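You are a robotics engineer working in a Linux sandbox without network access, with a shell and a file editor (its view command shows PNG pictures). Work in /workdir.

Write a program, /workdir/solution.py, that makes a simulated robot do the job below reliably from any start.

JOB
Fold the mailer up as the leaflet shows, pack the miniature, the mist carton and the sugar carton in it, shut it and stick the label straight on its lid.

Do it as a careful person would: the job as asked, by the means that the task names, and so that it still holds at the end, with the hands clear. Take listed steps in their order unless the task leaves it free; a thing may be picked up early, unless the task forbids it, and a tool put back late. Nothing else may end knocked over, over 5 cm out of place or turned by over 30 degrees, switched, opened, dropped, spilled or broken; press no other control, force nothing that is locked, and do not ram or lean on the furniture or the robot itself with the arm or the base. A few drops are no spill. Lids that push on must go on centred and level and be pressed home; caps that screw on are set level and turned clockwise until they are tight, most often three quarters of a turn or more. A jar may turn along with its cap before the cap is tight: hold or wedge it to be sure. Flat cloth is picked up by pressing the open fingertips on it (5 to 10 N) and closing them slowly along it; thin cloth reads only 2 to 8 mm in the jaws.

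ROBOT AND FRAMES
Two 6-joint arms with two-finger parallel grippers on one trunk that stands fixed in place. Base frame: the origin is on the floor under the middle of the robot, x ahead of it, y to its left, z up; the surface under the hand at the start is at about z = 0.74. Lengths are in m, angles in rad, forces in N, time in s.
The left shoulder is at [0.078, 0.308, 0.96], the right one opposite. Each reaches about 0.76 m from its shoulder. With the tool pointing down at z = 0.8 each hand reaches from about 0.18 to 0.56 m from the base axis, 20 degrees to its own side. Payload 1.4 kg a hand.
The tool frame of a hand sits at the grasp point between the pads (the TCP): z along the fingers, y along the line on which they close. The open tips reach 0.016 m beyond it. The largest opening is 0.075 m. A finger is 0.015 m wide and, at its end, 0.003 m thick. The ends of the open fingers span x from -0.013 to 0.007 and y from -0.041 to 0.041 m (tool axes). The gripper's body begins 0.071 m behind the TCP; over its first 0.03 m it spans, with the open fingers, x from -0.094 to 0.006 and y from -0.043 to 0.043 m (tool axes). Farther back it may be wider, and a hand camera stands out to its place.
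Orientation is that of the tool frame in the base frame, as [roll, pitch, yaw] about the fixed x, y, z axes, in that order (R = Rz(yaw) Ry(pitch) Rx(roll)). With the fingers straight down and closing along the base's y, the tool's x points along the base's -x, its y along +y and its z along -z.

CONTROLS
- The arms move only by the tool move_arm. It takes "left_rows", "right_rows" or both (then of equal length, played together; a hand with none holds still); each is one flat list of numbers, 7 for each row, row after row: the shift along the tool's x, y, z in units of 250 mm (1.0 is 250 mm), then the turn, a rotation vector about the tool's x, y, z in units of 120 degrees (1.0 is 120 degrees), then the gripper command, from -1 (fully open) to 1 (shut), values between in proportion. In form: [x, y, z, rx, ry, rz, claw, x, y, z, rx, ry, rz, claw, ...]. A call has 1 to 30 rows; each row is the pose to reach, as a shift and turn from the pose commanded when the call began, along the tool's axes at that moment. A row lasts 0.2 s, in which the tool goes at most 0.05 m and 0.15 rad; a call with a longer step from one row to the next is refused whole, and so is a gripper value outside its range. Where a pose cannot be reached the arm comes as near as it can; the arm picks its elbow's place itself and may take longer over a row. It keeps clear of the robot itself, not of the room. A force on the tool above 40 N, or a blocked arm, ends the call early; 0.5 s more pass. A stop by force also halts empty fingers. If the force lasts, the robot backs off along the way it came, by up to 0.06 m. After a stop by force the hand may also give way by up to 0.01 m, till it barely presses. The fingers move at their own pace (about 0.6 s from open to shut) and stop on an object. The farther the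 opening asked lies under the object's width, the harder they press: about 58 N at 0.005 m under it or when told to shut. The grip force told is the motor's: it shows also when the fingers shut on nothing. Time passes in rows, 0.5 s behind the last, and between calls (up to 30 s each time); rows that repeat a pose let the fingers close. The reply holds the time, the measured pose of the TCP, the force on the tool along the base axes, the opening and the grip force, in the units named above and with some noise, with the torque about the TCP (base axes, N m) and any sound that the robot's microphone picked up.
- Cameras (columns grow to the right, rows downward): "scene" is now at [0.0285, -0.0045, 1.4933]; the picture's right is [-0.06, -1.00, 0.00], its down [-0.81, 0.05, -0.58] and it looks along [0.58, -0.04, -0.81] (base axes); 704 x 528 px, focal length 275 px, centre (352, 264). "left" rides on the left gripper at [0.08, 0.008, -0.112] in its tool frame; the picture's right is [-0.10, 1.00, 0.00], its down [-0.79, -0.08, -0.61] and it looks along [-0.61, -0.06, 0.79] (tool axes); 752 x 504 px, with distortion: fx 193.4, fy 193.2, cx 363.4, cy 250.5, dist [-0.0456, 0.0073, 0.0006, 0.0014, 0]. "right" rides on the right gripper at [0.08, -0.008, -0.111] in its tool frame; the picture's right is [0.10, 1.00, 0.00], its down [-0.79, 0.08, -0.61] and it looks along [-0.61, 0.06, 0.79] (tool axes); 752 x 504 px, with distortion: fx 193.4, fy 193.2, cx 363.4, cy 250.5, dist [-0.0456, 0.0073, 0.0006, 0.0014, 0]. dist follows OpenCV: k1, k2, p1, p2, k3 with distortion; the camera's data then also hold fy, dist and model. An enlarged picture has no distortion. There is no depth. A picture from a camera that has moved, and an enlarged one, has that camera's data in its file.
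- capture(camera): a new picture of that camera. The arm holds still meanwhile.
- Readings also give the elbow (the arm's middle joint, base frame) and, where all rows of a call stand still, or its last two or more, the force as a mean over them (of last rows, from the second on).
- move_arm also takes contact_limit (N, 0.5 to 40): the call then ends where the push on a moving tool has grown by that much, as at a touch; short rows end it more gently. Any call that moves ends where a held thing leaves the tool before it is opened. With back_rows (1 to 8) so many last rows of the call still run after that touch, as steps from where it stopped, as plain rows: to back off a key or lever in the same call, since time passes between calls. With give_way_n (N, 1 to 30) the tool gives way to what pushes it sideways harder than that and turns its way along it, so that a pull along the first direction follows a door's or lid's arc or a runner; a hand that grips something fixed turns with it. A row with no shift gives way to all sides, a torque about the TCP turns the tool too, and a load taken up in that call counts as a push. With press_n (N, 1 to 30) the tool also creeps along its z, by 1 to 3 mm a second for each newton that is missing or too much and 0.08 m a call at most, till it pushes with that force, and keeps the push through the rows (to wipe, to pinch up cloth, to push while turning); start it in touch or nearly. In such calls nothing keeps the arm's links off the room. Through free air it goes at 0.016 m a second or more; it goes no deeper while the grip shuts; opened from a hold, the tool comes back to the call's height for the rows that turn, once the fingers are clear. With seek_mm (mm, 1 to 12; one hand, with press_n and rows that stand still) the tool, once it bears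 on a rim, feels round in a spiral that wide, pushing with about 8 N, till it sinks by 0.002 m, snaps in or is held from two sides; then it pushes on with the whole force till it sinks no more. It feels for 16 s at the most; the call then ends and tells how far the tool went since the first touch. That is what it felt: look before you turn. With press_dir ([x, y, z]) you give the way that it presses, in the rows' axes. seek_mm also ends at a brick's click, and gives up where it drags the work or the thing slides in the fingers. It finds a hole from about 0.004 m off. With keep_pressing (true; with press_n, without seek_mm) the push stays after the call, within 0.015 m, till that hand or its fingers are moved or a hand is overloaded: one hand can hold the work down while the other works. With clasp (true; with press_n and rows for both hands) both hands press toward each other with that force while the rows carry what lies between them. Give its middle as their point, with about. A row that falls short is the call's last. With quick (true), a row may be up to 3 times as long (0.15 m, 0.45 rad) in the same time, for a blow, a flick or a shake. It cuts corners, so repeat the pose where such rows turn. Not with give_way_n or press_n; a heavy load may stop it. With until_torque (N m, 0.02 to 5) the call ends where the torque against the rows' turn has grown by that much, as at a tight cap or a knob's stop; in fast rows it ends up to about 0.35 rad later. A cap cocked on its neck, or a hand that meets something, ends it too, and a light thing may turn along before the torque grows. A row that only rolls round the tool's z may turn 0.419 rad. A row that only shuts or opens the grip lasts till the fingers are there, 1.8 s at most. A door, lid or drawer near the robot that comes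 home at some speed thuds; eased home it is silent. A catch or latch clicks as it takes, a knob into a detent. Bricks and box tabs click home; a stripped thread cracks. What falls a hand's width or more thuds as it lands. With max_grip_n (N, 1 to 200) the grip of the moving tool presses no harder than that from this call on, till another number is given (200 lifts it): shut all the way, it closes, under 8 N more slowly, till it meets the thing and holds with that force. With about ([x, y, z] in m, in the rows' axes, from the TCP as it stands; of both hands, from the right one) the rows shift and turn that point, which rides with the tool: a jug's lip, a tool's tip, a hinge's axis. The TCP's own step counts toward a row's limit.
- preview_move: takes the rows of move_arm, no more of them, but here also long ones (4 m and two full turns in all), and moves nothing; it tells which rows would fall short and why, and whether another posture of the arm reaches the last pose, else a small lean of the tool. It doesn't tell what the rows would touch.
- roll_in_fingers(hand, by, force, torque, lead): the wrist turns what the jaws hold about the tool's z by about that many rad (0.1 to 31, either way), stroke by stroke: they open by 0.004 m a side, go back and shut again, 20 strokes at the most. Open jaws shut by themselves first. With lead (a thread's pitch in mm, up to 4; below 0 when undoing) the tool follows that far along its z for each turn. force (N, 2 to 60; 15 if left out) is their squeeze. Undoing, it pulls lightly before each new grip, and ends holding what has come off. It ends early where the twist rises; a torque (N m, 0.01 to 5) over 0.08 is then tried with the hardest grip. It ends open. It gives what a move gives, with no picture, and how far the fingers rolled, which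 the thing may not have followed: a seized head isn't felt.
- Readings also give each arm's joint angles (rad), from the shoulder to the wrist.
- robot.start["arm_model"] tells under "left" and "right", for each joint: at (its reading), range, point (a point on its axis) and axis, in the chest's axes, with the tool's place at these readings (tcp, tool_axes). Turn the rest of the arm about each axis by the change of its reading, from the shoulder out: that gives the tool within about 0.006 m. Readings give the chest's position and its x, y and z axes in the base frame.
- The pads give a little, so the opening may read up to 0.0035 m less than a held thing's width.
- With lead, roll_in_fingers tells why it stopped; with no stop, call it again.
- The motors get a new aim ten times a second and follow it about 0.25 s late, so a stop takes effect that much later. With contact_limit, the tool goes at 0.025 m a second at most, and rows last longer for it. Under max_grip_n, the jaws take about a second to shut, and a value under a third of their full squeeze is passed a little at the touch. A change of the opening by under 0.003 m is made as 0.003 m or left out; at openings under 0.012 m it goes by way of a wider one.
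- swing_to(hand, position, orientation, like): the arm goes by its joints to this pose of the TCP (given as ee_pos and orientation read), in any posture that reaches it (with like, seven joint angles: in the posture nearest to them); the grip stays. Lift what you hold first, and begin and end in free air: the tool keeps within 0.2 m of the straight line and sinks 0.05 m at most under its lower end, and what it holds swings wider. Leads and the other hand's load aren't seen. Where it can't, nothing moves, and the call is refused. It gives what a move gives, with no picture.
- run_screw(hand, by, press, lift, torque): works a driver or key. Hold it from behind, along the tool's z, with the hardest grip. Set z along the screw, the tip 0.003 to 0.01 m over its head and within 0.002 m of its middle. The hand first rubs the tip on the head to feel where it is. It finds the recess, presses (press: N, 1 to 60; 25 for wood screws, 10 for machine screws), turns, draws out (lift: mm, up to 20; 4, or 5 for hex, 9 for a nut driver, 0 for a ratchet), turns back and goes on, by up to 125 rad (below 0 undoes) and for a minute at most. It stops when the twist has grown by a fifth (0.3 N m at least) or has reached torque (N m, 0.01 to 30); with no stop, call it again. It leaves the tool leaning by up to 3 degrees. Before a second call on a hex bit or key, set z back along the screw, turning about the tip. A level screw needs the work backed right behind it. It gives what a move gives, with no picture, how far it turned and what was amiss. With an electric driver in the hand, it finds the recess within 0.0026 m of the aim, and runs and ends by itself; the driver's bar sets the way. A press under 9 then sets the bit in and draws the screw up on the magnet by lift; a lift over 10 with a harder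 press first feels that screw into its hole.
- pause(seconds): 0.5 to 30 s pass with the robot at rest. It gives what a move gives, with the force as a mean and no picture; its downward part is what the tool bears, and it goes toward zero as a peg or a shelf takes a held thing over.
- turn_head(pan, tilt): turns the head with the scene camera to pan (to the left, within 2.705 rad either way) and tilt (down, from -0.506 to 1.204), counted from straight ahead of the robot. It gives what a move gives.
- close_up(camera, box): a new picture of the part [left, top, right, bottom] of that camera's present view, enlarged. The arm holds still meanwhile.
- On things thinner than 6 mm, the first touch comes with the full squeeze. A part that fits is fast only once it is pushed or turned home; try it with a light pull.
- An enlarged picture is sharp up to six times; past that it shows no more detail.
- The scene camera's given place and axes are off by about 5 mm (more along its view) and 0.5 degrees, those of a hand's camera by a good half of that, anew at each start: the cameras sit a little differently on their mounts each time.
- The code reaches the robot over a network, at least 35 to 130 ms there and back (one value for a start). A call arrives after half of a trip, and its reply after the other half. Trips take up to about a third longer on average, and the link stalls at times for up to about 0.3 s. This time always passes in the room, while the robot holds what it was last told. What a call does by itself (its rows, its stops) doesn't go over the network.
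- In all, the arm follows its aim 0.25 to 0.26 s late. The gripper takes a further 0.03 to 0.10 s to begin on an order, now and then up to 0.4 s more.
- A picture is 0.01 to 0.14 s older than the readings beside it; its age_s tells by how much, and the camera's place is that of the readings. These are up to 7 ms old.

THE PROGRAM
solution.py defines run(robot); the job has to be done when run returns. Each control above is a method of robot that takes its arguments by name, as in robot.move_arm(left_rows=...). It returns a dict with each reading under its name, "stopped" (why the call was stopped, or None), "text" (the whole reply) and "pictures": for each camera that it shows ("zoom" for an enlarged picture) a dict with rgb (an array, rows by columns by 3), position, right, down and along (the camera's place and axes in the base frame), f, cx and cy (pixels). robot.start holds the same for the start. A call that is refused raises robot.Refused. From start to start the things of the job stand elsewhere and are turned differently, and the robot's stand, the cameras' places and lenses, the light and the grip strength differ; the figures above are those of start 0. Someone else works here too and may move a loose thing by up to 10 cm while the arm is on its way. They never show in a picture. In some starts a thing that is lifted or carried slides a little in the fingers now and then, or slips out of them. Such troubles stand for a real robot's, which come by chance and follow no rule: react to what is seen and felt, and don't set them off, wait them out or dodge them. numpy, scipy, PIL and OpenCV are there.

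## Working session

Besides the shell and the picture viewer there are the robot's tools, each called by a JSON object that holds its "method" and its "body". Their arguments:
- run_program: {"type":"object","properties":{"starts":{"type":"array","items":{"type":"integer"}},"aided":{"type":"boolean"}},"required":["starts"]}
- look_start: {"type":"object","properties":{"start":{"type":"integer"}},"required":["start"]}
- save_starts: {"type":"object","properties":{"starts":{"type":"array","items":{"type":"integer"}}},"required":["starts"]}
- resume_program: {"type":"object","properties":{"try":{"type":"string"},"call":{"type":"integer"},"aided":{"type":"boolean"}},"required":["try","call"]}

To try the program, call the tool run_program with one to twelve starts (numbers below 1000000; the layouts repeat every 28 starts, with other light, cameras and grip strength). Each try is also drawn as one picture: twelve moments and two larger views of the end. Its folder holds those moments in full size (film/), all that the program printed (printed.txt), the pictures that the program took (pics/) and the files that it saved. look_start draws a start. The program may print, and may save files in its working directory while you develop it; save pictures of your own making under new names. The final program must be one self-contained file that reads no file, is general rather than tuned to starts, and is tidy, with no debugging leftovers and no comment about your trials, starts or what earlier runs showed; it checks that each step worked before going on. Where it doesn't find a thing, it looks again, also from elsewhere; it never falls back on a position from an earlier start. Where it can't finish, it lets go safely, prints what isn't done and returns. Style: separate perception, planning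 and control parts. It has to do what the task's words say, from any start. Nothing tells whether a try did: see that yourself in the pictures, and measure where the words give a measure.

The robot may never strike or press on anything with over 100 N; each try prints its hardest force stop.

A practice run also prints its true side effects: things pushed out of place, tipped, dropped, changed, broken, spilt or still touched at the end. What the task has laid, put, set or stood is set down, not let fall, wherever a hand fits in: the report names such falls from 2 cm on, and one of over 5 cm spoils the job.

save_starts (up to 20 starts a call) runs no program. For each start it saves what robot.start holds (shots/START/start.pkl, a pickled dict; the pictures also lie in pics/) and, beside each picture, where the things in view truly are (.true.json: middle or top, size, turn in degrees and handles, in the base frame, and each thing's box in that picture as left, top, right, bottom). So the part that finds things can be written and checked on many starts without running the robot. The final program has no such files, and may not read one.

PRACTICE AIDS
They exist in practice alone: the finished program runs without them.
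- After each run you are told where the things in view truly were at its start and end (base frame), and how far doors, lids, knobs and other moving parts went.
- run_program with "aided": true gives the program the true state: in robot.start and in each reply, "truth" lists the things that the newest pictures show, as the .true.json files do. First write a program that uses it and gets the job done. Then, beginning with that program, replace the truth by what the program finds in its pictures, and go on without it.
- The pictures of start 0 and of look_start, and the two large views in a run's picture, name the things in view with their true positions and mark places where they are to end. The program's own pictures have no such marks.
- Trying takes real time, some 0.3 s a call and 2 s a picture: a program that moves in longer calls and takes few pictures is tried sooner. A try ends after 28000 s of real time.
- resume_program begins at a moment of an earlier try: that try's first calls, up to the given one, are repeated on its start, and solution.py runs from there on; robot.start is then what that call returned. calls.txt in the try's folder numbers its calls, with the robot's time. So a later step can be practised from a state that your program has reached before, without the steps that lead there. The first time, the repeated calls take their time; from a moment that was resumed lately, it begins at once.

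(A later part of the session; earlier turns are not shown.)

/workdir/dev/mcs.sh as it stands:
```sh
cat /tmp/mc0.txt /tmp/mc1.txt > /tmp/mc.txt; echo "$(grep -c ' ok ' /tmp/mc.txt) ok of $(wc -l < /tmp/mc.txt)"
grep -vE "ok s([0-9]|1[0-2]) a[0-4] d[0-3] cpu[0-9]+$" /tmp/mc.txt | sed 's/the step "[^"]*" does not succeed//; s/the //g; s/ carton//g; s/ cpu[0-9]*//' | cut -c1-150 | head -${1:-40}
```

```bash
cd /workdir && ls src dev && wc -l src/* && cat dev/mk.sh dev/mc.sh
```

```text
dev:
all.py
alldry.sh
base.py
chk.py
clicks.py
close1.py
dbg.py
dry.py
e1.py
e10.py
e11.py
e12.py
e13.py
e14.py
e2.py
e3.py
e4.py
e5.py
e6.py
e7.py
e8.py
e9.py
ed.py
f1.py
f2.py
f3.py
f4.py
f5.py
f6.py
f7.py
final.py
g1.py
g2.py
g3.py
g4.py
g5.py
geom.py
h1.py
h2.py
h3.py
h4.py
h5.py
k1.py
k2.py
k3.py
k4.py
k5.py
k6.py
kin.py
light.py
lp.py
m1.py
mc.py
mc.sh
mcs.sh
mk.sh
mont.py
o.sh
off.py
p13.py
plans.py
pt.py
scan.py
see.py
show.sh
sol_096.py
spheres.pkl
src_096

src:
00_head.py
05_model.py
10_see.py
12_things.py
14_mailer.py
20_poses.py
22_plan.py
30_rig.py
32_hand.py
40_fold.py
42_cartons.py
60_job.py
   239 src/00_head.py
   167 src/05_model.py
   153 src/10_see.py
   105 src/12_things.py
   133 src/14_mailer.py
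   221 src/20_poses.py
   287 src/22_plan.py
   225 src/30_rig.py
   149 src/32_hand.py
   366 src/40_fold.py
   170 src/42_cartons.py
   348 src/60_job.py
  2563 total
#!/bin/bash
# usage: mk.sh main.py [state.pkl ...]
cd /workdir; cat src/*.py dev/dbg.py $1 > solution.py; shift
if [ -n "$1" ]; then python3 -c "
import sys
print('\nSTATES =', repr([open(f,'rb').read() for f in sys.argv[1:]]))" "$@" >> solution.py; fi
python3 -m py_compile solution.py
# mc.sh first last
cd /workdir; A=$1; B=$2; M=$(( (A+B)/2 ))
timeout 570 python3 dev/mc.py $A $M > /tmp/mc0.txt 2>&1 & timeout 570 python3 dev/mc.py $M $B > /tmp/mc1.txt 2>&1; wait
sh dev/mcs.sh
```

```bash
cd /workdir && cat src/40_fold.py
```

```text
# ----------------------------------------------------------------------------------------------
# Control: the motions of folding
# ----------------------------------------------------------------------------------------------

RAISED = 22.   # from this angle on, a finger surely gets under a panel
ATTEMPTS = 4


def lift_edge(hand, panel, ear):
    """Bend a flat ear up a little by the friction of a fingertip on its edge, so that a finger gets under it; gives its angle."""
    start, ear = panel.at(0, -0.4, press=0, clear=7), ear + hand.side
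    for squeeze in (7., 8.5, 8.5):
        if hand.job.box.angles[ear] >= RAISED:
            break
        hand.reach(start.shifted(0.025 * UP))
        hand.feel(start)
        edge = [panel.at(0, -0.4, force, 0) for force in (0, 1, squeeze)]
        hand.go(start, *(aim.pushing(aim.push - 2 * UP) for aim in edge), speed=0.02)
        hand.job.note('edge', hand)
        hand.follow([panel.at(angle, -0.4, squeeze) for angle in steps(0, 36, 9)], 5, speed=0.02)
        hand.job.note('lifted', hand)
        slipped = np.linalg.norm(hand.lag[:2]) > 0.015
        hand.go(panel.at(36, -0.4, press=0), panel.at(36, 0, press=0, clear=25), speed=0.04)
        if not slipped:
            break
        hand.job.observe([ear])
    return hand.job.box.angles[ear]


def swing_over(hand, panel, first, last, most):
    """Get a finger behind a panel that stands at an angle, swing it over its crease and let it spring back."""
    depth = panel.depth(first)
    hand.reach(panel.at(first, depth, press=0, clear=15, up=12))
    hand.go(panel.at(first, depth, press=0, clear=15), speed=0.06)
    hand.settle()
    hand.go(panel.at(first, depth, press=0), panel.at(first, depth, 3), speed=0.04)
    hand.job.note('behind', hand)
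    hand.follow([panel.at(angle, np.interp(angle, (first, first + 40), (depth, 14)), np.interp(angle, (20, 60), (3, 0)))
                 for angle in steps(first, last, 12)], most)
    hand.job.note('over', hand)
    hand.wait(6)
    hand.go(*(panel.at(angle, 14, press=0) for angle in steps(last, 70, 12)), speed=0.08)
    hand.go(hand.aim.shifted((10 * panel.way + 45 * UP) / 1000))
    hand.park()


def fold_back_ear(hand, holder):
    holder.press(fingertip((35, 76), (20, 0)), 22)
    angle = lift_edge(hand, BACK_EAR_EDGE, 'back ear')
    swing_over(hand, BACK_EAR, max(angle - 12, 12), 165, 6)
    holder.lift_off()


def tilt_front_wall(hand):
    """Raise the wall a little by its ear."""
    width = np.interp(lift_edge(hand, FRONT_EAR_EDGE, 'front ear'), (25, 45), (30, 50))
    hand.job.note('ear set', hand)
    hand.reach(under_front_ear(150, 30, width))
    hand.feel(under_front_ear(150, 1.1, width))
    hand.go(under_front_ear(142, 3.3, width), under_front_ear(120, 4, width), speed=0.04)
    hand.job.note('under', hand)
    if np.linalg.norm(hand.lag) > 0.009:
        raise Trouble('the finger does not get under the ear')
    clamp = pose(on('front earR', (108, -80, 1.5), **{'front earR': 35}), (55, 0))
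    hand.go(clamp.opened(12), clamp, clamp, speed=0.05)
    hand.go(*(clamp.carried(turning('front', 0, a)) for a in steps(0, 33, 6)), speed=0.05)
    hand.job.note('33', hand)
    hand.wait(3)
    loose = clamp.carried(turning('front', 0, 15)).opened(30)
    hand.go(clamp.carried(turning('front', 0, 15)), loose, loose.shifted(mm(45, 0, 35)), speed=0.08)
    hand.job.note('wall set', hand)


def fold_front_wall(hand, holder):
    holder.press(fingertip((45, 20), (22, 0)), 22)
    angle = hand.job.box.angles['front']
    if angle < RAISED:
        tilt_front_wall(hand)
    swing_over(hand, FRONT_WALL, max(angle - 12, 12), 155, 10)
    holder.lift_off()


def fold_front_ear(hand, holder):
    holder.press(fingertip((140, 0), (5, 0)), 15)
    hand.reach(on_front_ear(0, 44, 55, 85))
    hand.go(on_front_ear(0, 44, 0, 85))
    hand.go(on_front_ear(0, 10, 0, 87), on_front_ear(20), speed=0.06)
    hand.go(*(on_front_ear(a) for a in steps(20, 162, 10)), speed=0.1)
    hand.job.note('162', hand)
    hand.wait(8)
    hand.go(*(on_front_ear(a) for a in steps(162, 90, 15)), on_front_ear(90, 25), on_front_ear(90, 25, 55))
    hand.park()
    holder.lift_off()


def hold_front_wall(hand):
    hand.hover(on_front_wall(90, 44, y=-50))
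    hand.go(on_front_wall(width=44, y=-50))
    hand.go(on_front_wall(width=10), on_front_wall(), on_front_wall(), on_front_wall(down=12), speed=0.05)


def raise_back_wall(hand, angle):
    """Turn the wall up by its ear, in strokes between which it springs back; the hand ends holding it and pressing the mailer down."""
    wall = 0 if angle < 12 else min(angle + 4, 80)
    hand.reach(on_back_ear(wall, 0, 30, 40))
    hand.go(on_back_ear(wall, 0, 30))
    while True:
        turn = 91 - wall if wall > 40 else min(60, 87.4 - wall)
        hand.go(on_back_ear(wall, 0, 12), on_back_ear(wall, 0), on_back_ear(wall, 0), speed=0.05)
        hand.go(*(on_back_ear(wall + a, a) for a in steps(0, turn, 6)), speed=0.08)
        hand.job.note('turned', hand)
        if wall > 40:
            break
        hand.wait(4)
        rest = 0.6 * (wall + turn - 11)
        hand.go(*(on_back_ear(wall + a, a) for a in steps(turn, rest - wall, 8)), on_back_ear(rest, rest - wall, 14), on_back_ear(rest, 0, 14))
        wall = rest
    hand.go(hand.aim.pushing(-20 * UP), speed=0.04)


def release_ear(hand):
    loose = hand.aim.eased.opened(16)
    hand.go(hand.aim.eased, loose, speed=0.05)
    hand.go(loose.shifted(mm(0, -40, 60)))


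def bend_lid_back(hand):
    hand.reach(against_lid(0, 30))
    hand.go(against_lid(0, 4), *(against_lid(a) for a in steps(0, -50, 8)), speed=0.08)
    hand.job.note('lid back', hand)
    hand.wait(3)
    hand.go(*(against_lid(a, 5) for a in steps(-50, -10, 10)), against_lid(0, 25))


def stand_side_up(hand, holder, lift):
    """The holder tips the mailer up so that the fingers get under the side's flat strip. Gives whether they have raised it."""
    job, held, outer = hand.job, holder.aim, 'outer' + hand.side
    hand.reach(under_side(255, 50))
    holder.go(held.eased, held.eased.shifted(lift / 1000 * UP), speed=0.06)
    hand.job.note('raised', holder)
    hand.go(under_side(255, 8))
    hand.go(under_side(215, 8), under_side(212, 30), speed=0.05)
    holder.go(held.eased, held, speed=0.06)
    job.observe(**{outer: 15})
    if job.box.stands_open or job.back_angle() > 82:
        hand.go(*(behind_side(a) for a in steps(15, 90, 8)), speed=0.08)
        hand.job.note('90', hand)
        if not job.lies_flat(outer):
            return True
        hand.go(*(behind_side(a).eased for a in steps(90, 15, 15)))
    hand.go(under_side(255, 30), under_side(255, 50), speed=0.06)
    job.observe(**{outer: 0})
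    return False


def roll_side(hand, holder):
    """Roll the inner wall over the ears, push its foot out and draw it down. Gives whether its tab has clicked."""
    hand.go(*(over_side(a) for a in steps(0, 150, 15)), speed=0.05)
    clicks, hand.rig.brace = hand.clicks, holder.name
    hand.go(inside_side(25, 6, -2), speed=0.03)
    hand.job.note('inside', hand)
    if np.linalg.norm(hand.lag) > 0.028:
        raise Trouble('the side has got away from the fingers')
    hand.job.box = hand.job.box.folded(**{panel + hand.side: 90 for panel in ('outer', 'top', 'inner')})
    for force in (15, 16, 16, 17, 17, 18):
        hand.go(inside_side(25, force, 10 - force), speed=0.03)
        hand.job.note(f'out {force}', hand, holder)
        hand.go(inside_side(22, force, force - 4), speed=0.03)
        hand.job.note('down', hand, holder)
        hand.go(inside_side(22, 3), speed=0.03)
        if hand.clicks > clicks:
            break
    hand.go(inside_side(22, 0), speed=0.03)
    hand.rig.brace = None
    return hand.clicks > clicks


def leave_side(hand):
    hand.go(astride_side(20, 36, y=-10), speed=0.06)
    hand.go(astride_side(20, 90, y=-25))
    hand.park()


def seat_side(hand):
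    """Press a side wall home whose tab has not been heard."""
    hold_by_side(hand)
    hand.lift_off()


def fold_first_side(hand, holder):
    """The back wall stands only while the holder has its ear; it is raised anew if that slips in the jaws."""
    for attempt in range(ATTEMPTS):
        hold_front_wall(hand)
        if attempt:
            release_ear(holder)
        hand.job.observe(front=90)
        raise_back_wall(holder, hand.job.back_angle())
        hand.go(on_front_wall(), on_front_wall(width=40), speed=0.06)
        hand.go(on_front_wall(90, 40))
        hand.job.observe(back=90)
        if not attempt:
            bend_lid_back(hand)
        hand.job.observe(lid=-25)
        if stand_side_up(hand, holder, 42):
            break
    else:
        raise Trouble('the ear slips in the jaws')
    clicked = roll_side(hand, holder)
    release_ear(holder)
    holder.park()
    leave_side(hand)
    if not clicked:
        seat_side(hand)


def fold_second_side(hand, holder):
    for _ in range(ATTEMPTS):
        holder.hover(astride_side(24, 90, y=-25))
        holder.go(astride_side(24, 36, y=-15))
        holder.go(astride_side(0, 36, y=-15), astride_side(0, 36, y=-15), astride_side(0, 36, -10 * UP, y=-15), speed=0.05, max_grip_n=200)
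        if stand_side_up(hand, holder, 35):
            break
        holder.go(holder.aim.eased, speed=0.06)
        leave_side(holder)
    else:
        raise Trouble('the side wall slips in the jaws')
    clicked = roll_side(hand, holder)
    leave_side(hand)
    holder.go(holder.aim.eased, speed=0.06)
    leave_side(holder)
    if not clicked:
        seat_side(hand)


def grip_box(hand):
    hand.hover(on_box_front(30, 45))
    hand.go(on_box_front(30))
    hand.go(on_box_front(10), on_box_front(), on_box_front(), on_box_front(down=10), speed=0.06, max_grip_n=200)
    hand.job.observe()


def release_box(hand):
    hand.go(on_box_front(), on_box_front(24), speed=0.06)
    hand.go(on_box_front(24, 45))


def fold_wing(hand, holder):
    grip_box(holder)
    lid = hand.job.box.angles['lid']
    start = behind_wing(0, lid, 12, 0)
    hand.reach(start.shifted(mm(45, 0, 40)))
    hand.go(start)
    hand.go(*(behind_wing(a, np.interp(a, (0, 45), (lid, -8))) for a in steps(0, 172, 10)), speed=0.07)
    hand.job.note(172, hand)
    hand.wait(4)
    hand.go(*(behind_wing(a, -12, 4, 0) for a in steps(172, 80, 15)), speed=0.08)
    hand.go(hand.aim.shifted(mm(50, 0, 20)))
    hand.job.box = hand.job.box.folded(**{'wing' + hand.side: 100})
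    hand.park()
    release_box(holder)


def fold_flap(hand, holder):
    grip_box(holder)
    lid = hand.job.box.angles['lid']
    hand.reach(on_flap(0, lid, 60, 60, -lid))
    hand.go(on_flap(0, lid, 60, 0, -lid))
    hand.go(on_flap(10, -10, 30), on_flap(10, -10), on_flap(10, -10), speed=0.06)
    hand.go(*(on_flap(a, np.interp(a, (10, 100), (-10, -28))) for a in steps(10, 100, 8)), speed=0.08)
    hand.job.note('folded', hand)
    hand.wait(4)
    hand.go(*(on_flap(a, -22) for a in steps(100, 58, 10)), on_flap(58, -22, 40), on_flap(58, -22, 40, 60))
    hand.job.box = hand.job.box.folded(flap=55)
    hand.park()
    release_box(holder)


def hold_by_side(hand):
    """Hold the box down by the top of its side wall, out of the way of the lid's wing."""
    for x in (86.5, 83.5, 80.5):
        hand.hover(on_side_top(x, 30))
        hand.go(on_side_top(x, 6), speed=0.06)
        hand.settle()
        hand.go(on_side_top(x, 0, 3), speed=0.04)
        for force in (7, 13, 20):
            hand.go(on_side_top(x, 0, force), speed=0.04)
            hand.job.note(f'side top {force}', hand)
            if hand.lag[2] > 0.014:
                break
        else:
            hand.rig.brace = hand.name
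            return
        hand.go(on_side_top(x + 30, 0, force), on_side_top(x + 30), on_side_top(x + 30, 30), speed=0.06)
    raise Trouble('the fingers slip off the side wall')


def shut_lid(hand, holder):
    """Push the flap in while the lid comes down, so that it goes behind the front wall; then press the lid home."""
    hold_by_side(holder)
    hand.job.observe()
    lid, flap = hand.job.box.angles['lid'], max(hand.job.box.angles['flap'], 45)
    start = over_flap(lid, flap, 12)
    hand.reach(start.shifted(mm(30, 0, 40)))
    hand.go(start)
    way = [(max(lid, a), b) for a, b in ((lid, flap), (0, 68), (15, 80), (25, 95), (28, 106)) if b >= flap]
    way += [(a, 115) for a in np.linspace(np.clip(lid, 30, 40), 62, 5)]
    hand.follow([over_flap(a, b) for a, b in way], 4)
    hand.job.note('tucked', hand)
    if np.linalg.norm(hand.lag) > 0.018:
        raise Trouble('the flap does not go in')
    hand.go(over_flap(62, 115, width=52), on_lid(63, 22, 54, 5, 2.5), speed=0.04)
    hand.job.note('astride', hand)
    hand.go(on_lid(64, 12, 57, 6), on_lid(67, 5, 66, 6), speed=0.04)
    hand.job.note('67', hand)
    holder.lift_off()
    holder.go(on_side_top(120, 30), speed=0.06)
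    hand.follow([on_lid(lid, 5, 68, 7) for lid in (76, 83, 90)], 5)
    hand.go(on_lid(90, 5, 68, 12), on_lid(90, 5, 68, 18), speed=0.04)
    hand.job.note('home', hand)
    hand.lift_off()


def move_by_wall(job, target):
    """Take the open box by its front wall and draw it toward another place."""
    def reaches():
        path = slide_path(job.box, target, job.table)
        return path, [stroke_length(hand.arm.model, on_box_front().of(hand.name), path, job.table) for hand in job.hands]

    index = int(np.argmax(reaches()[1]))
    hand = job.hands[index]
    grip_box(hand)
    path, lengths = reaches()
    count = max(int(lengths[index]), 1)
    hand.within(Frame()).go(*(on_box_front(down=1).of(hand.name).carried(path[k]) for k in range(count)), speed=0.06)
    job.box = Mailer(path[count - 1], job.box.angles)
    job.note(f'drawn {count}/{len(path.p)} to {job.box.frame.p[:2].round(3)} {job.box.frame.yaw:.0f}')
    release_box(hand)


def slide(job, target):
    """Drag the mailer toward another place with both hands pressing on it."""
    here, path = job.box.frame, slide_path(job.box, target, job.table)
    obstacles = {hand: job.obstacles(hand) for hand in HANDS}
    found = slide_grip(obstacles, touches(job.box, False), path) or slide_grip(obstacles, touches(job.box, True), path)
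    if found is None:
        raise Trouble('the hands cannot get at the mailer to move it')
    grip, count = found
    for hand in job.hands:
        hand.hover(grip[hand.name].of(hand.name).shifted(0.02 * UP))
    if np.linalg.norm(job.box.frame.p - here.p) < 0.008:
        plans = {}
        for hand, touch in grip.items():
            aims = [touch.carried(path[k]) for k in range(count)]
            drags = [DRAG * (b.tips - a.tips) / max(np.linalg.norm(b.tips - a.tips), 0.003) for a, b in zip(aims, aims[1:])]
            plans[hand] = [aims[0].shifted(0.006 * UP), aims[0], aims[0].pushing(-WEIGHT * UP), aims[0].pushing(drags[0] - WEIGHT * UP)]
            plans[hand] += [aim.pushing(drag - WEIGHT * UP) for aim, drag in zip(aims[1:], drags)]
        job.rig.move(0.04, **{hand: plan[:3] for hand, plan in plans.items()})
        job.rig.move(0.025, **{hand: plan[3:] for hand, plan in plans.items()})
        arms = job.rig.arms
        for _ in range(2):
            job.rig.move(0.025, **{hand: [arm.aim.pushing(arm.aim.push + np.clip(arm.lacking, -2, 2) * (1, 1, 0))] for hand, arm in arms.items()})
        job.box = Mailer(path[count - 1], job.box.angles)
        job.rig.move(0.06, **{hand: [arm.aim.pushing(-WEIGHT * UP), arm.aim.eased, arm.aim.eased.shifted(0.025 * UP)] for hand, arm in arms.items()})
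        job.note(f'slid {count}/{len(path.p)} to {job.box.frame.p[:2].round(3)} {job.box.frame.yaw:.0f}')
```

```bash
cd /workdir && cat src/60_job.py
```

```text
# ----------------------------------------------------------------------------------------------
# The job
# ----------------------------------------------------------------------------------------------

class Step:
    """A part of the job: its motions, the crease angles (least, usual, most) that it has to leave, and the creases it locks square."""

    def __init__(self, name, motions, folds, locks=()):
        self.name, self.motions, self.folds, self.locks = name, motions, folds, dict.fromkeys(locks, 90)
        self.usual = {**self.locks, **{panel: usual for panel, (_, usual, _) in folds.items()}}

    def do(self, job):
        self.motions(*job.hands)
        job.box = job.box.folded(**self.usual)

    def done(self, job):
        job.observe(self.folds)
        done = job.recognised and all(least <= job.box.angles[panel] <= most for panel, (least, _, most) in self.folds.items())
        if done:
            job.box = job.box.folded(**self.locks)
        return done


class Packing(Step):
    def __init__(self, carton):
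        super().__init__('packing the ' + carton, lambda left, right: [lay_in(left, CARTONS[carton], lean, 3) for lean in (0, 38)], {})
        self.carton = carton

    def do(self, job):
        cargo = take_carton(job, self.carton)
        lay_in(job.hands[0], cargo.size, cargo.lean, 3 + sum(1000 * CARTONS[other][2] for other in job.packed))
        job.laid = self.carton

    def done(self, job):
        """Glare can hide a carton's colour, so one that was laid in also counts if it is nowhere on the table."""
        if lies_in(job.observe(), job.box, self.carton) or (job.laid == self.carton and not job.seek(self.carton)):
            job.packed.append(self.carton)
            job.cartons.pop(self.carton, None)
        job.laid = None
        job.stand_back()
        return self.carton in job.packed


class Shutting(Step):
    def done(self, job):
        expected = job.box
        if lid_is_down(job.observe(**self.usual), job.box):
            return True
        job.box = expected
        job.observe(['lid', 'flap'], lid=0, flap=65, wingL=100, wingR=100)
        return False


class Labelling(Step):
    def do(self, job):
        """A label that was laid but is not on the lid has stuck to a finger, and is laid again."""
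        if not job.held and job.laid != 'label':
            take_label(job)
        job.held['right'] = Block(Frame(vec(0, 0, TIP)), mm(66, 4, LABEL_OUT))
        self.motions(*job.hands)
        job.laid = 'label'

    def done(self, job):
        offset = label_offset(job.observe(), job.box.frame @ Frame(mm(0, 0, 69)))
        job.note(f'label {offset and (offset.p.round(4), offset.yaw)}')
        return offset is not None and abs(offset.yaw) < 10


def by_right(motions):
    return lambda left, right: motions(right, left)


EAR, SQUARE = (72, 92, 112), (75, 90, 105)
STEPS = [
    Step('the left back ear', fold_back_ear, {'back earL': EAR}),
    Step('the front wall', fold_front_wall, {'front': (70, 86, 105), 'front earL': (-30, 18, 140)}),
    Step('the left front ear', fold_front_ear, {'front earL': EAR}),
    Step('the right back ear', by_right(fold_back_ear), {'back earR': EAR}),
    Step('the right front ear', by_right(fold_front_ear), {'front earR': EAR}),
    Step('the back and left walls', fold_first_side, {'outerL': SQUARE, 'lid': (-60, -25, 20)},
         ['front', 'back', 'front earL', 'back earL', 'topL', 'innerL']),
    Step('the right wall', by_right(fold_second_side), {'outerR': SQUARE}, ['front earR', 'back earR', 'topR', 'innerR']),
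    *map(Packing, CARTONS),
    Step('the left wing', fold_wing, {'wingL': (85, 100, 125)}),
    Step('the right wing', by_right(fold_wing), {'wingR': (85, 100, 125)}),
    Step('the tuck flap', by_right(fold_flap), {'flap': (38, 55, 110)}),
    Shutting('shutting the lid', by_right(shut_lid), {}, ['lid', 'flap', 'wingL', 'wingR']),
    Labelling('the label', by_right(lay_label), {})]

# From where a hand's camera looks at the blank: place (ahead, outward, up), lean to the side, lean ahead, roll.
STATIONS = [((0, 80, 160), 0, 0, 0), ((30, 60, 130), 10, 0, -70), ((40, 130, 120), 40, 10, -20), ((-40, 140, 110), 45, 30, 50),
            ((-40, 30, 130), 5, 30, 0), ((-20, -20, 130), 20, 10, 70), ((20, -30, 130), 0, 5, 100), ((-20, 110, 120), -15, -10, 40),
            ((-50, 90, 110), 0, 0, -80)]
# From where it searches the table: ahead, outward (m), lean ahead.
LOOKOUTS = [(0.33, 0.4, 10), (0.42, 0.25, 25), (0.32, 0.17, 0), (0.42, 0.05, 25)]


class Job:
    """What is known of the things on the table, and the way through the steps."""

    def __init__(self, robot):
        self.rig = Rig(robot)
        self.hands = [Hand(self, hand) for hand in HANDS]
        self.box = self.table = self.label = self.tint = self.laid = None
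        self.recognised = False
        self.tilt = self.skew = 0.
        self.cartons, self.held, self.packed = {}, {}, []

    @property
    def models(self):
        return {hand: arm.model for hand, arm in self.rig.arms.items()}

    def obstacles(self, hand, without=None, carrying=True, mailer=None):
        points = (mailer or [self.box.points]) + [carton.points for name, carton in self.cartons.items() if name != without]
        other = np.vstack(self.rig.arms[HANDS[hand == 'left']].parts)
        cargo = self.held[hand].points if carrying and hand in self.held else np.zeros((0, 3))
        return Obstacles(self.models[hand], self.table, np.vstack(points), other, cargo)

    def look(self, point, size):
        view = self.rig.look(point, size)
        view.balance(self.tint)
        return view

    def evidence(self, size):
        arms = [part for arm in self.rig.arms.values() for part in arm.parts]
        return Evidence(self.look(self.box.frame(mm(0, 50, 40)), size), self.table, arms)

    def observe(self, doubts=(), **expected):
        """Look where the mailer is and how it is folded, farther round if it is not as expected; gives the picture."""
        self.box = self.box.folded(**expected)
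        for again in (True, True, False):
            evidence = self.evidence(0.46)
            seen = see_mailer(evidence, self.box, doubts)
            mismatch = evidence.mismatch(seen)
            if again and mismatch > 0.1:
                self.box = search_mailer(self.evidence(0.8), self.box)
            elif again and np.linalg.norm(seen.frame.p - self.box.frame.p) > 0.025:
                self.box = Mailer(seen.frame, self.box.angles)
            else:
                self.box, self.recognised = seen, mismatch < 0.15
                return evidence.view

    def back_angle(self):
        """How far the back wall is up, told by the lid on it, which is either straight or bent back."""
        evidence, known = self.evidence(0.46), {'front': 90, 'flap': 0, 'lid': -25 if self.box.angles['lid'] < -12 else 0}
        seen = max((fit_mailer(evidence, self.box.folded(back=angle, **known), ['back'], 16) for angle in (0, 40, 90)), key=evidence.score)
        self.note(f"back {seen.angles['back']:.0f}")
        if abs(seen.angles['back'] - self.box.angles['back']) > 8:
            self.box = seen
        return seen.angles['back']

    def lies_flat(self, panel):
        """Whether the picture clearly shows a panel lying that should stand upright."""
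        evidence = self.evidence(0.46)
        return evidence.score(self.box.folded(**{panel: 0})) > evidence.score(self.box.folded(**{panel: 85})) + 1000

    def label_offset(self, expected):
        """How the held label lies in the frame, counted from the mailer's, where it should be."""
        offset = label_offset(self.look(self.box.frame(expected.p), 0.25), self.box.frame @ expected)
        self.note(f'held label {offset and (offset.p.round(4), offset.yaw)}')
        if offset is None and find_label(self.look(self.label.p, 0.22)):
            self.held.clear()
            raise Trouble('the label has stayed on its feeder')
        return offset

    def survey(self):
        """Find the blank, the label, the table and the cartons, and fit the arms to what their cameras see."""
        rig = self.rig
        rig.move(0.2, **{hand: [parked(model)] for hand, model in self.models.items()})
        rig.take(rig.robot.turn_head(pan=0., tilt=1.1))
        blank, score = search_blank(rig.look())
        if score < 0.3:
            raise Trouble('the blank is not in sight')
        view = rig.look(blank(mm(0, 60, 0)), 0.46)
        blank = fit_blank(view, blank)[0]
        rig.eye_error = fit_camera(view, view.frame, blank, (3, 2), spread=(.005, .01))[0] @ view.frame.inverse()
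        self.box = Mailer(blank)
        view = rig.look(vec(0.45, 0, TABLE), 1.05)
        self.tint = table_tint(view)
        view.balance(self.tint)
        self.locate_label()
        self.table = find_table(view, blank, feeder_under(self.label))
        self.observe()
        for hand in self.hands:
            self.calibrate(hand.within(Frame()))
        for name in CARTONS:
            self.locate(name)
            self.stand_back()
        self.tilt, self.skew = max(product((40, 33, 26), (22, 11, 0)), key=lambda way: min(
            0.5, *(ease(self.models['right'], aim, self.label, None) for aim in label_stroke(*way))))

    def calibrate(self, hand):
        arm, s, blank = hand.arm, SIDE[hand.name], self.box.frame
        middle = vec(np.clip(blank.p[0], 0.35, 0.40), s * np.clip(s * blank.p[1], -0.04, 0.10), TABLE)
        sights = []
        for place, side, ahead, roll in STATIONS:
            aim = Aim(Frame(middle + mm(*place) * [1, s, 1], rx(-s * side) @ ry(-ahead) @ rz(-s * roll) @ DOWN), OPEN)
            if self.obstacles(hand.name).clearance(aim) < 0.02:
                continue
            hand.reach(aim)
            view, mount = self.rig.hand_view(hand.name)
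            edges = sight_blank(view, blank, len(sights) < 2)
            if edges:
                sights.append((arm.true_q, mount, edges))
                arm.refit(sights)
        hand.park()
        self.note(f'calibrated {hand.name} {[round(float(np.median(np.abs(e.misfit(arm.model.camera(q, m))))), 1) for q, m, e in sights]}')
        if len(sights) < 4:
            raise Trouble(f'the {hand.name} camera does not see the blank')

    def look_from_hand(self):
        view = self.rig.hand_view('left')[0]
        view.balance(table_tint(view))
        return view

    def search(self, spots):
        """Pictures of these spots (middle, size) from the head; then, against glare, of the table from the left hand."""
        for middle, size in spots:
            yield self.look(middle, size)
        for x, y, ahead in LOOKOUTS:
            aim = Aim(Frame([x, y, TABLE + 0.17], ry(-ahead) @ DOWN), OPEN)
            if self.obstacles('left').clearance(aim) > 0.02:
                self.hands[0].within(Frame()).reach(aim)
                yield self.look_from_hand()

    def seek(self, name):
        """A carton on the table, where it was last seen or else anywhere; or None."""
        def allowed(point):
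            in_box = self.box.stands_open and Block(self.box.frame, mm(186, 110, 68)).distance(point) < 0
            return self.table.inside(point) > 0 and self.table.clearance(point) > 0 and not in_box

        last = [(self.cartons[name].frame.p, 0.26)] if name in self.cartons else []
        for view in self.search(last + [(vec(0.45, y, TABLE), 0.55) for y in (0.28, 0.4, 0., -0.3)]):
            carton = find_carton(view, name, allowed)
            if carton and view.shows(view.project(carton.corners)).all():
                return carton
        return None

    def locate(self, name):
        carton = self.seek(name)
        if carton is None:
            raise Trouble(f'the {name} is not in sight')
        self.cartons[name] = carton
        return carton

    def locate_label(self):
        """Find the label on its feeder."""
        for middle, size in ((vec(0.45, 0, TABLE), 1.05), (vec(0.4, -0.35, TABLE), 0.55), (vec(0.4, 0.35, TABLE), 0.55)):
            label = find_label(self.look(middle, size))
            if label:
                self.label = find_label(self.look(label.p, 0.22)) or label
                return
        raise Trouble('the label is not in sight')

    def locate_from_hand(self, name):
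        return find_carton(self.look_from_hand(), name, lambda point: np.linalg.norm(point - self.cartons[name].frame.p) < 0.15)

    def stand_back(self):
        """Park the hands; the left one waits for the right if that bars its way."""
        with suppress(Trouble):
            self.hands[0].park()
        for hand in self.hands[::-1]:
            hand.park()

    def let_go(self):
        """Take both hands off the mailer, and put back a carton that is in the jaws."""
        self.rig.brace, cargo = None, self.held.get('left')
        if cargo and self.hands[0].holds(1000 * cargo.size[1]):
            put_down(self, cargo.source.frame)
        self.held.pop('left', None)
        self.rig.move(0.06, **{name: [arm.aim.eased] for name, arm in self.rig.arms.items()})
        for hand in (hand.within(Frame()) for hand in self.hands if hand.name not in self.held):
            obstacles = self.obstacles(hand.name)
            loose = hand.aim.opened(1000 * min(OPEN, max(hand.aim.width, hand.arm.width + 0.014)))
            if obstacles.clearance(loose) < 0.015:
                hand.go(loose, speed=0.06, max_grip_n=200)
                hand.go(*obstacles.raised(loose, unit(UP - loose.frame.R[:, 2]), loose.tips[2] - TABLE + 0.05), speed=0.06)
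        self.observe()
        self.stand_back()

    def clear_cartons(self, places, demands):
        """Put aside the cartons that are in the way or could not be taken beside the open mailer; gives one that no hand gets at."""
        path = slide_path(self.box, places[0], self.table)
        now = np.vstack([*path(Mailer(Frame(), self.box.angles).points[::2]), places[0](demands[0].footprint)])
        later = np.vstack([now, *(place(step.footprint) for place, step in zip(places, demands))])
        open_mailer = [place(step.shape.points) for place, step in zip(places, demands) if step.fetches]
        barred = None
        for name in sorted(self.cartons, key=lambda name: np.linalg.norm(self.cartons[name].frame.p - shoulder('left'))):
            carton = self.cartons[name]
            if carton.distance(now).min() < 0.015 or not choose_grasp(self.obstacles('left', name, mailer=open_mailer), carton):
                if within_reach({hand: self.obstacles(hand, name) for hand in HANDS}, carton):
                    put_aside(self, name, (later, now), open_mailer)
                else:
                    barred = carton
        return barred

    def make_room(self, demands, reluctance):
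        """Bring the mailer to a place that suits the next step, with no carton in the way."""
        for moves in range(12):
            places = plan_places(self.box.frame, demands, reluctance + 0.5 * moves)
            self.note('places ' + ' '.join(f'{p.p[0]*1000:.0f},{p.p[1]*1000:.0f},{p.yaw:.0f}:{d.cost(Frame([p.p],[p.R]))[0]:.1f}' for p, d in zip(places, demands)) if len(demands) == len(STEPS) and moves == 0 else None)
            stays = np.allclose(places[0].p, self.box.frame.p) and np.allclose(places[0].R, self.box.frame.R)
            try:
                barred = self.clear_cartons(places, demands)
                if stays and not barred:
                    return
                self.note(barred and f'barred {barred.frame.p}')
                (move_by_wall if self.box.stands_open else slide)(self, place_apart(demands[0], barred) if barred else places[0])
                self.stand_back()
                self.observe()
            except Trouble as trouble:
                print(f'making room: {trouble}')
                self.let_go()
        raise Trouble('the mailer cannot be brought to its place')

    def work(self):
        shapes = [Mailer(Frame())]
        for step in STEPS:
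            shapes.append(shapes[-1].folded(**step.usual))
        demands = [Rehearsal(self, step, shape).demands for step, shape in zip(STEPS, shapes)]
        for k, step in enumerate(STEPS):
            if k < self.first: continue  # DEV
            for attempt in range(ATTEMPTS):
                self.begin(k)  # DEV
                try:
                    self.make_room(demands[k:], 0.3 if attempt else 1.)
                    step.do(self)
                    self.stand_back()
                except Trouble as trouble:
                    print(f'{step.name}: {trouble}')
                    self.let_go()
                if step.done(self):
                    break
                if not self.recognised:
                    raise Trouble(f'the mailer is out of shape at the step "{step.name}"')
            else:
                raise Trouble(f'the step "{step.name}" does not succeed')


def run(robot):
    job = Job(robot)
    try:
        job.survey()
        job.work()
    except Trouble as trouble:
        print(f'The job is not finished: {trouble}.')
```

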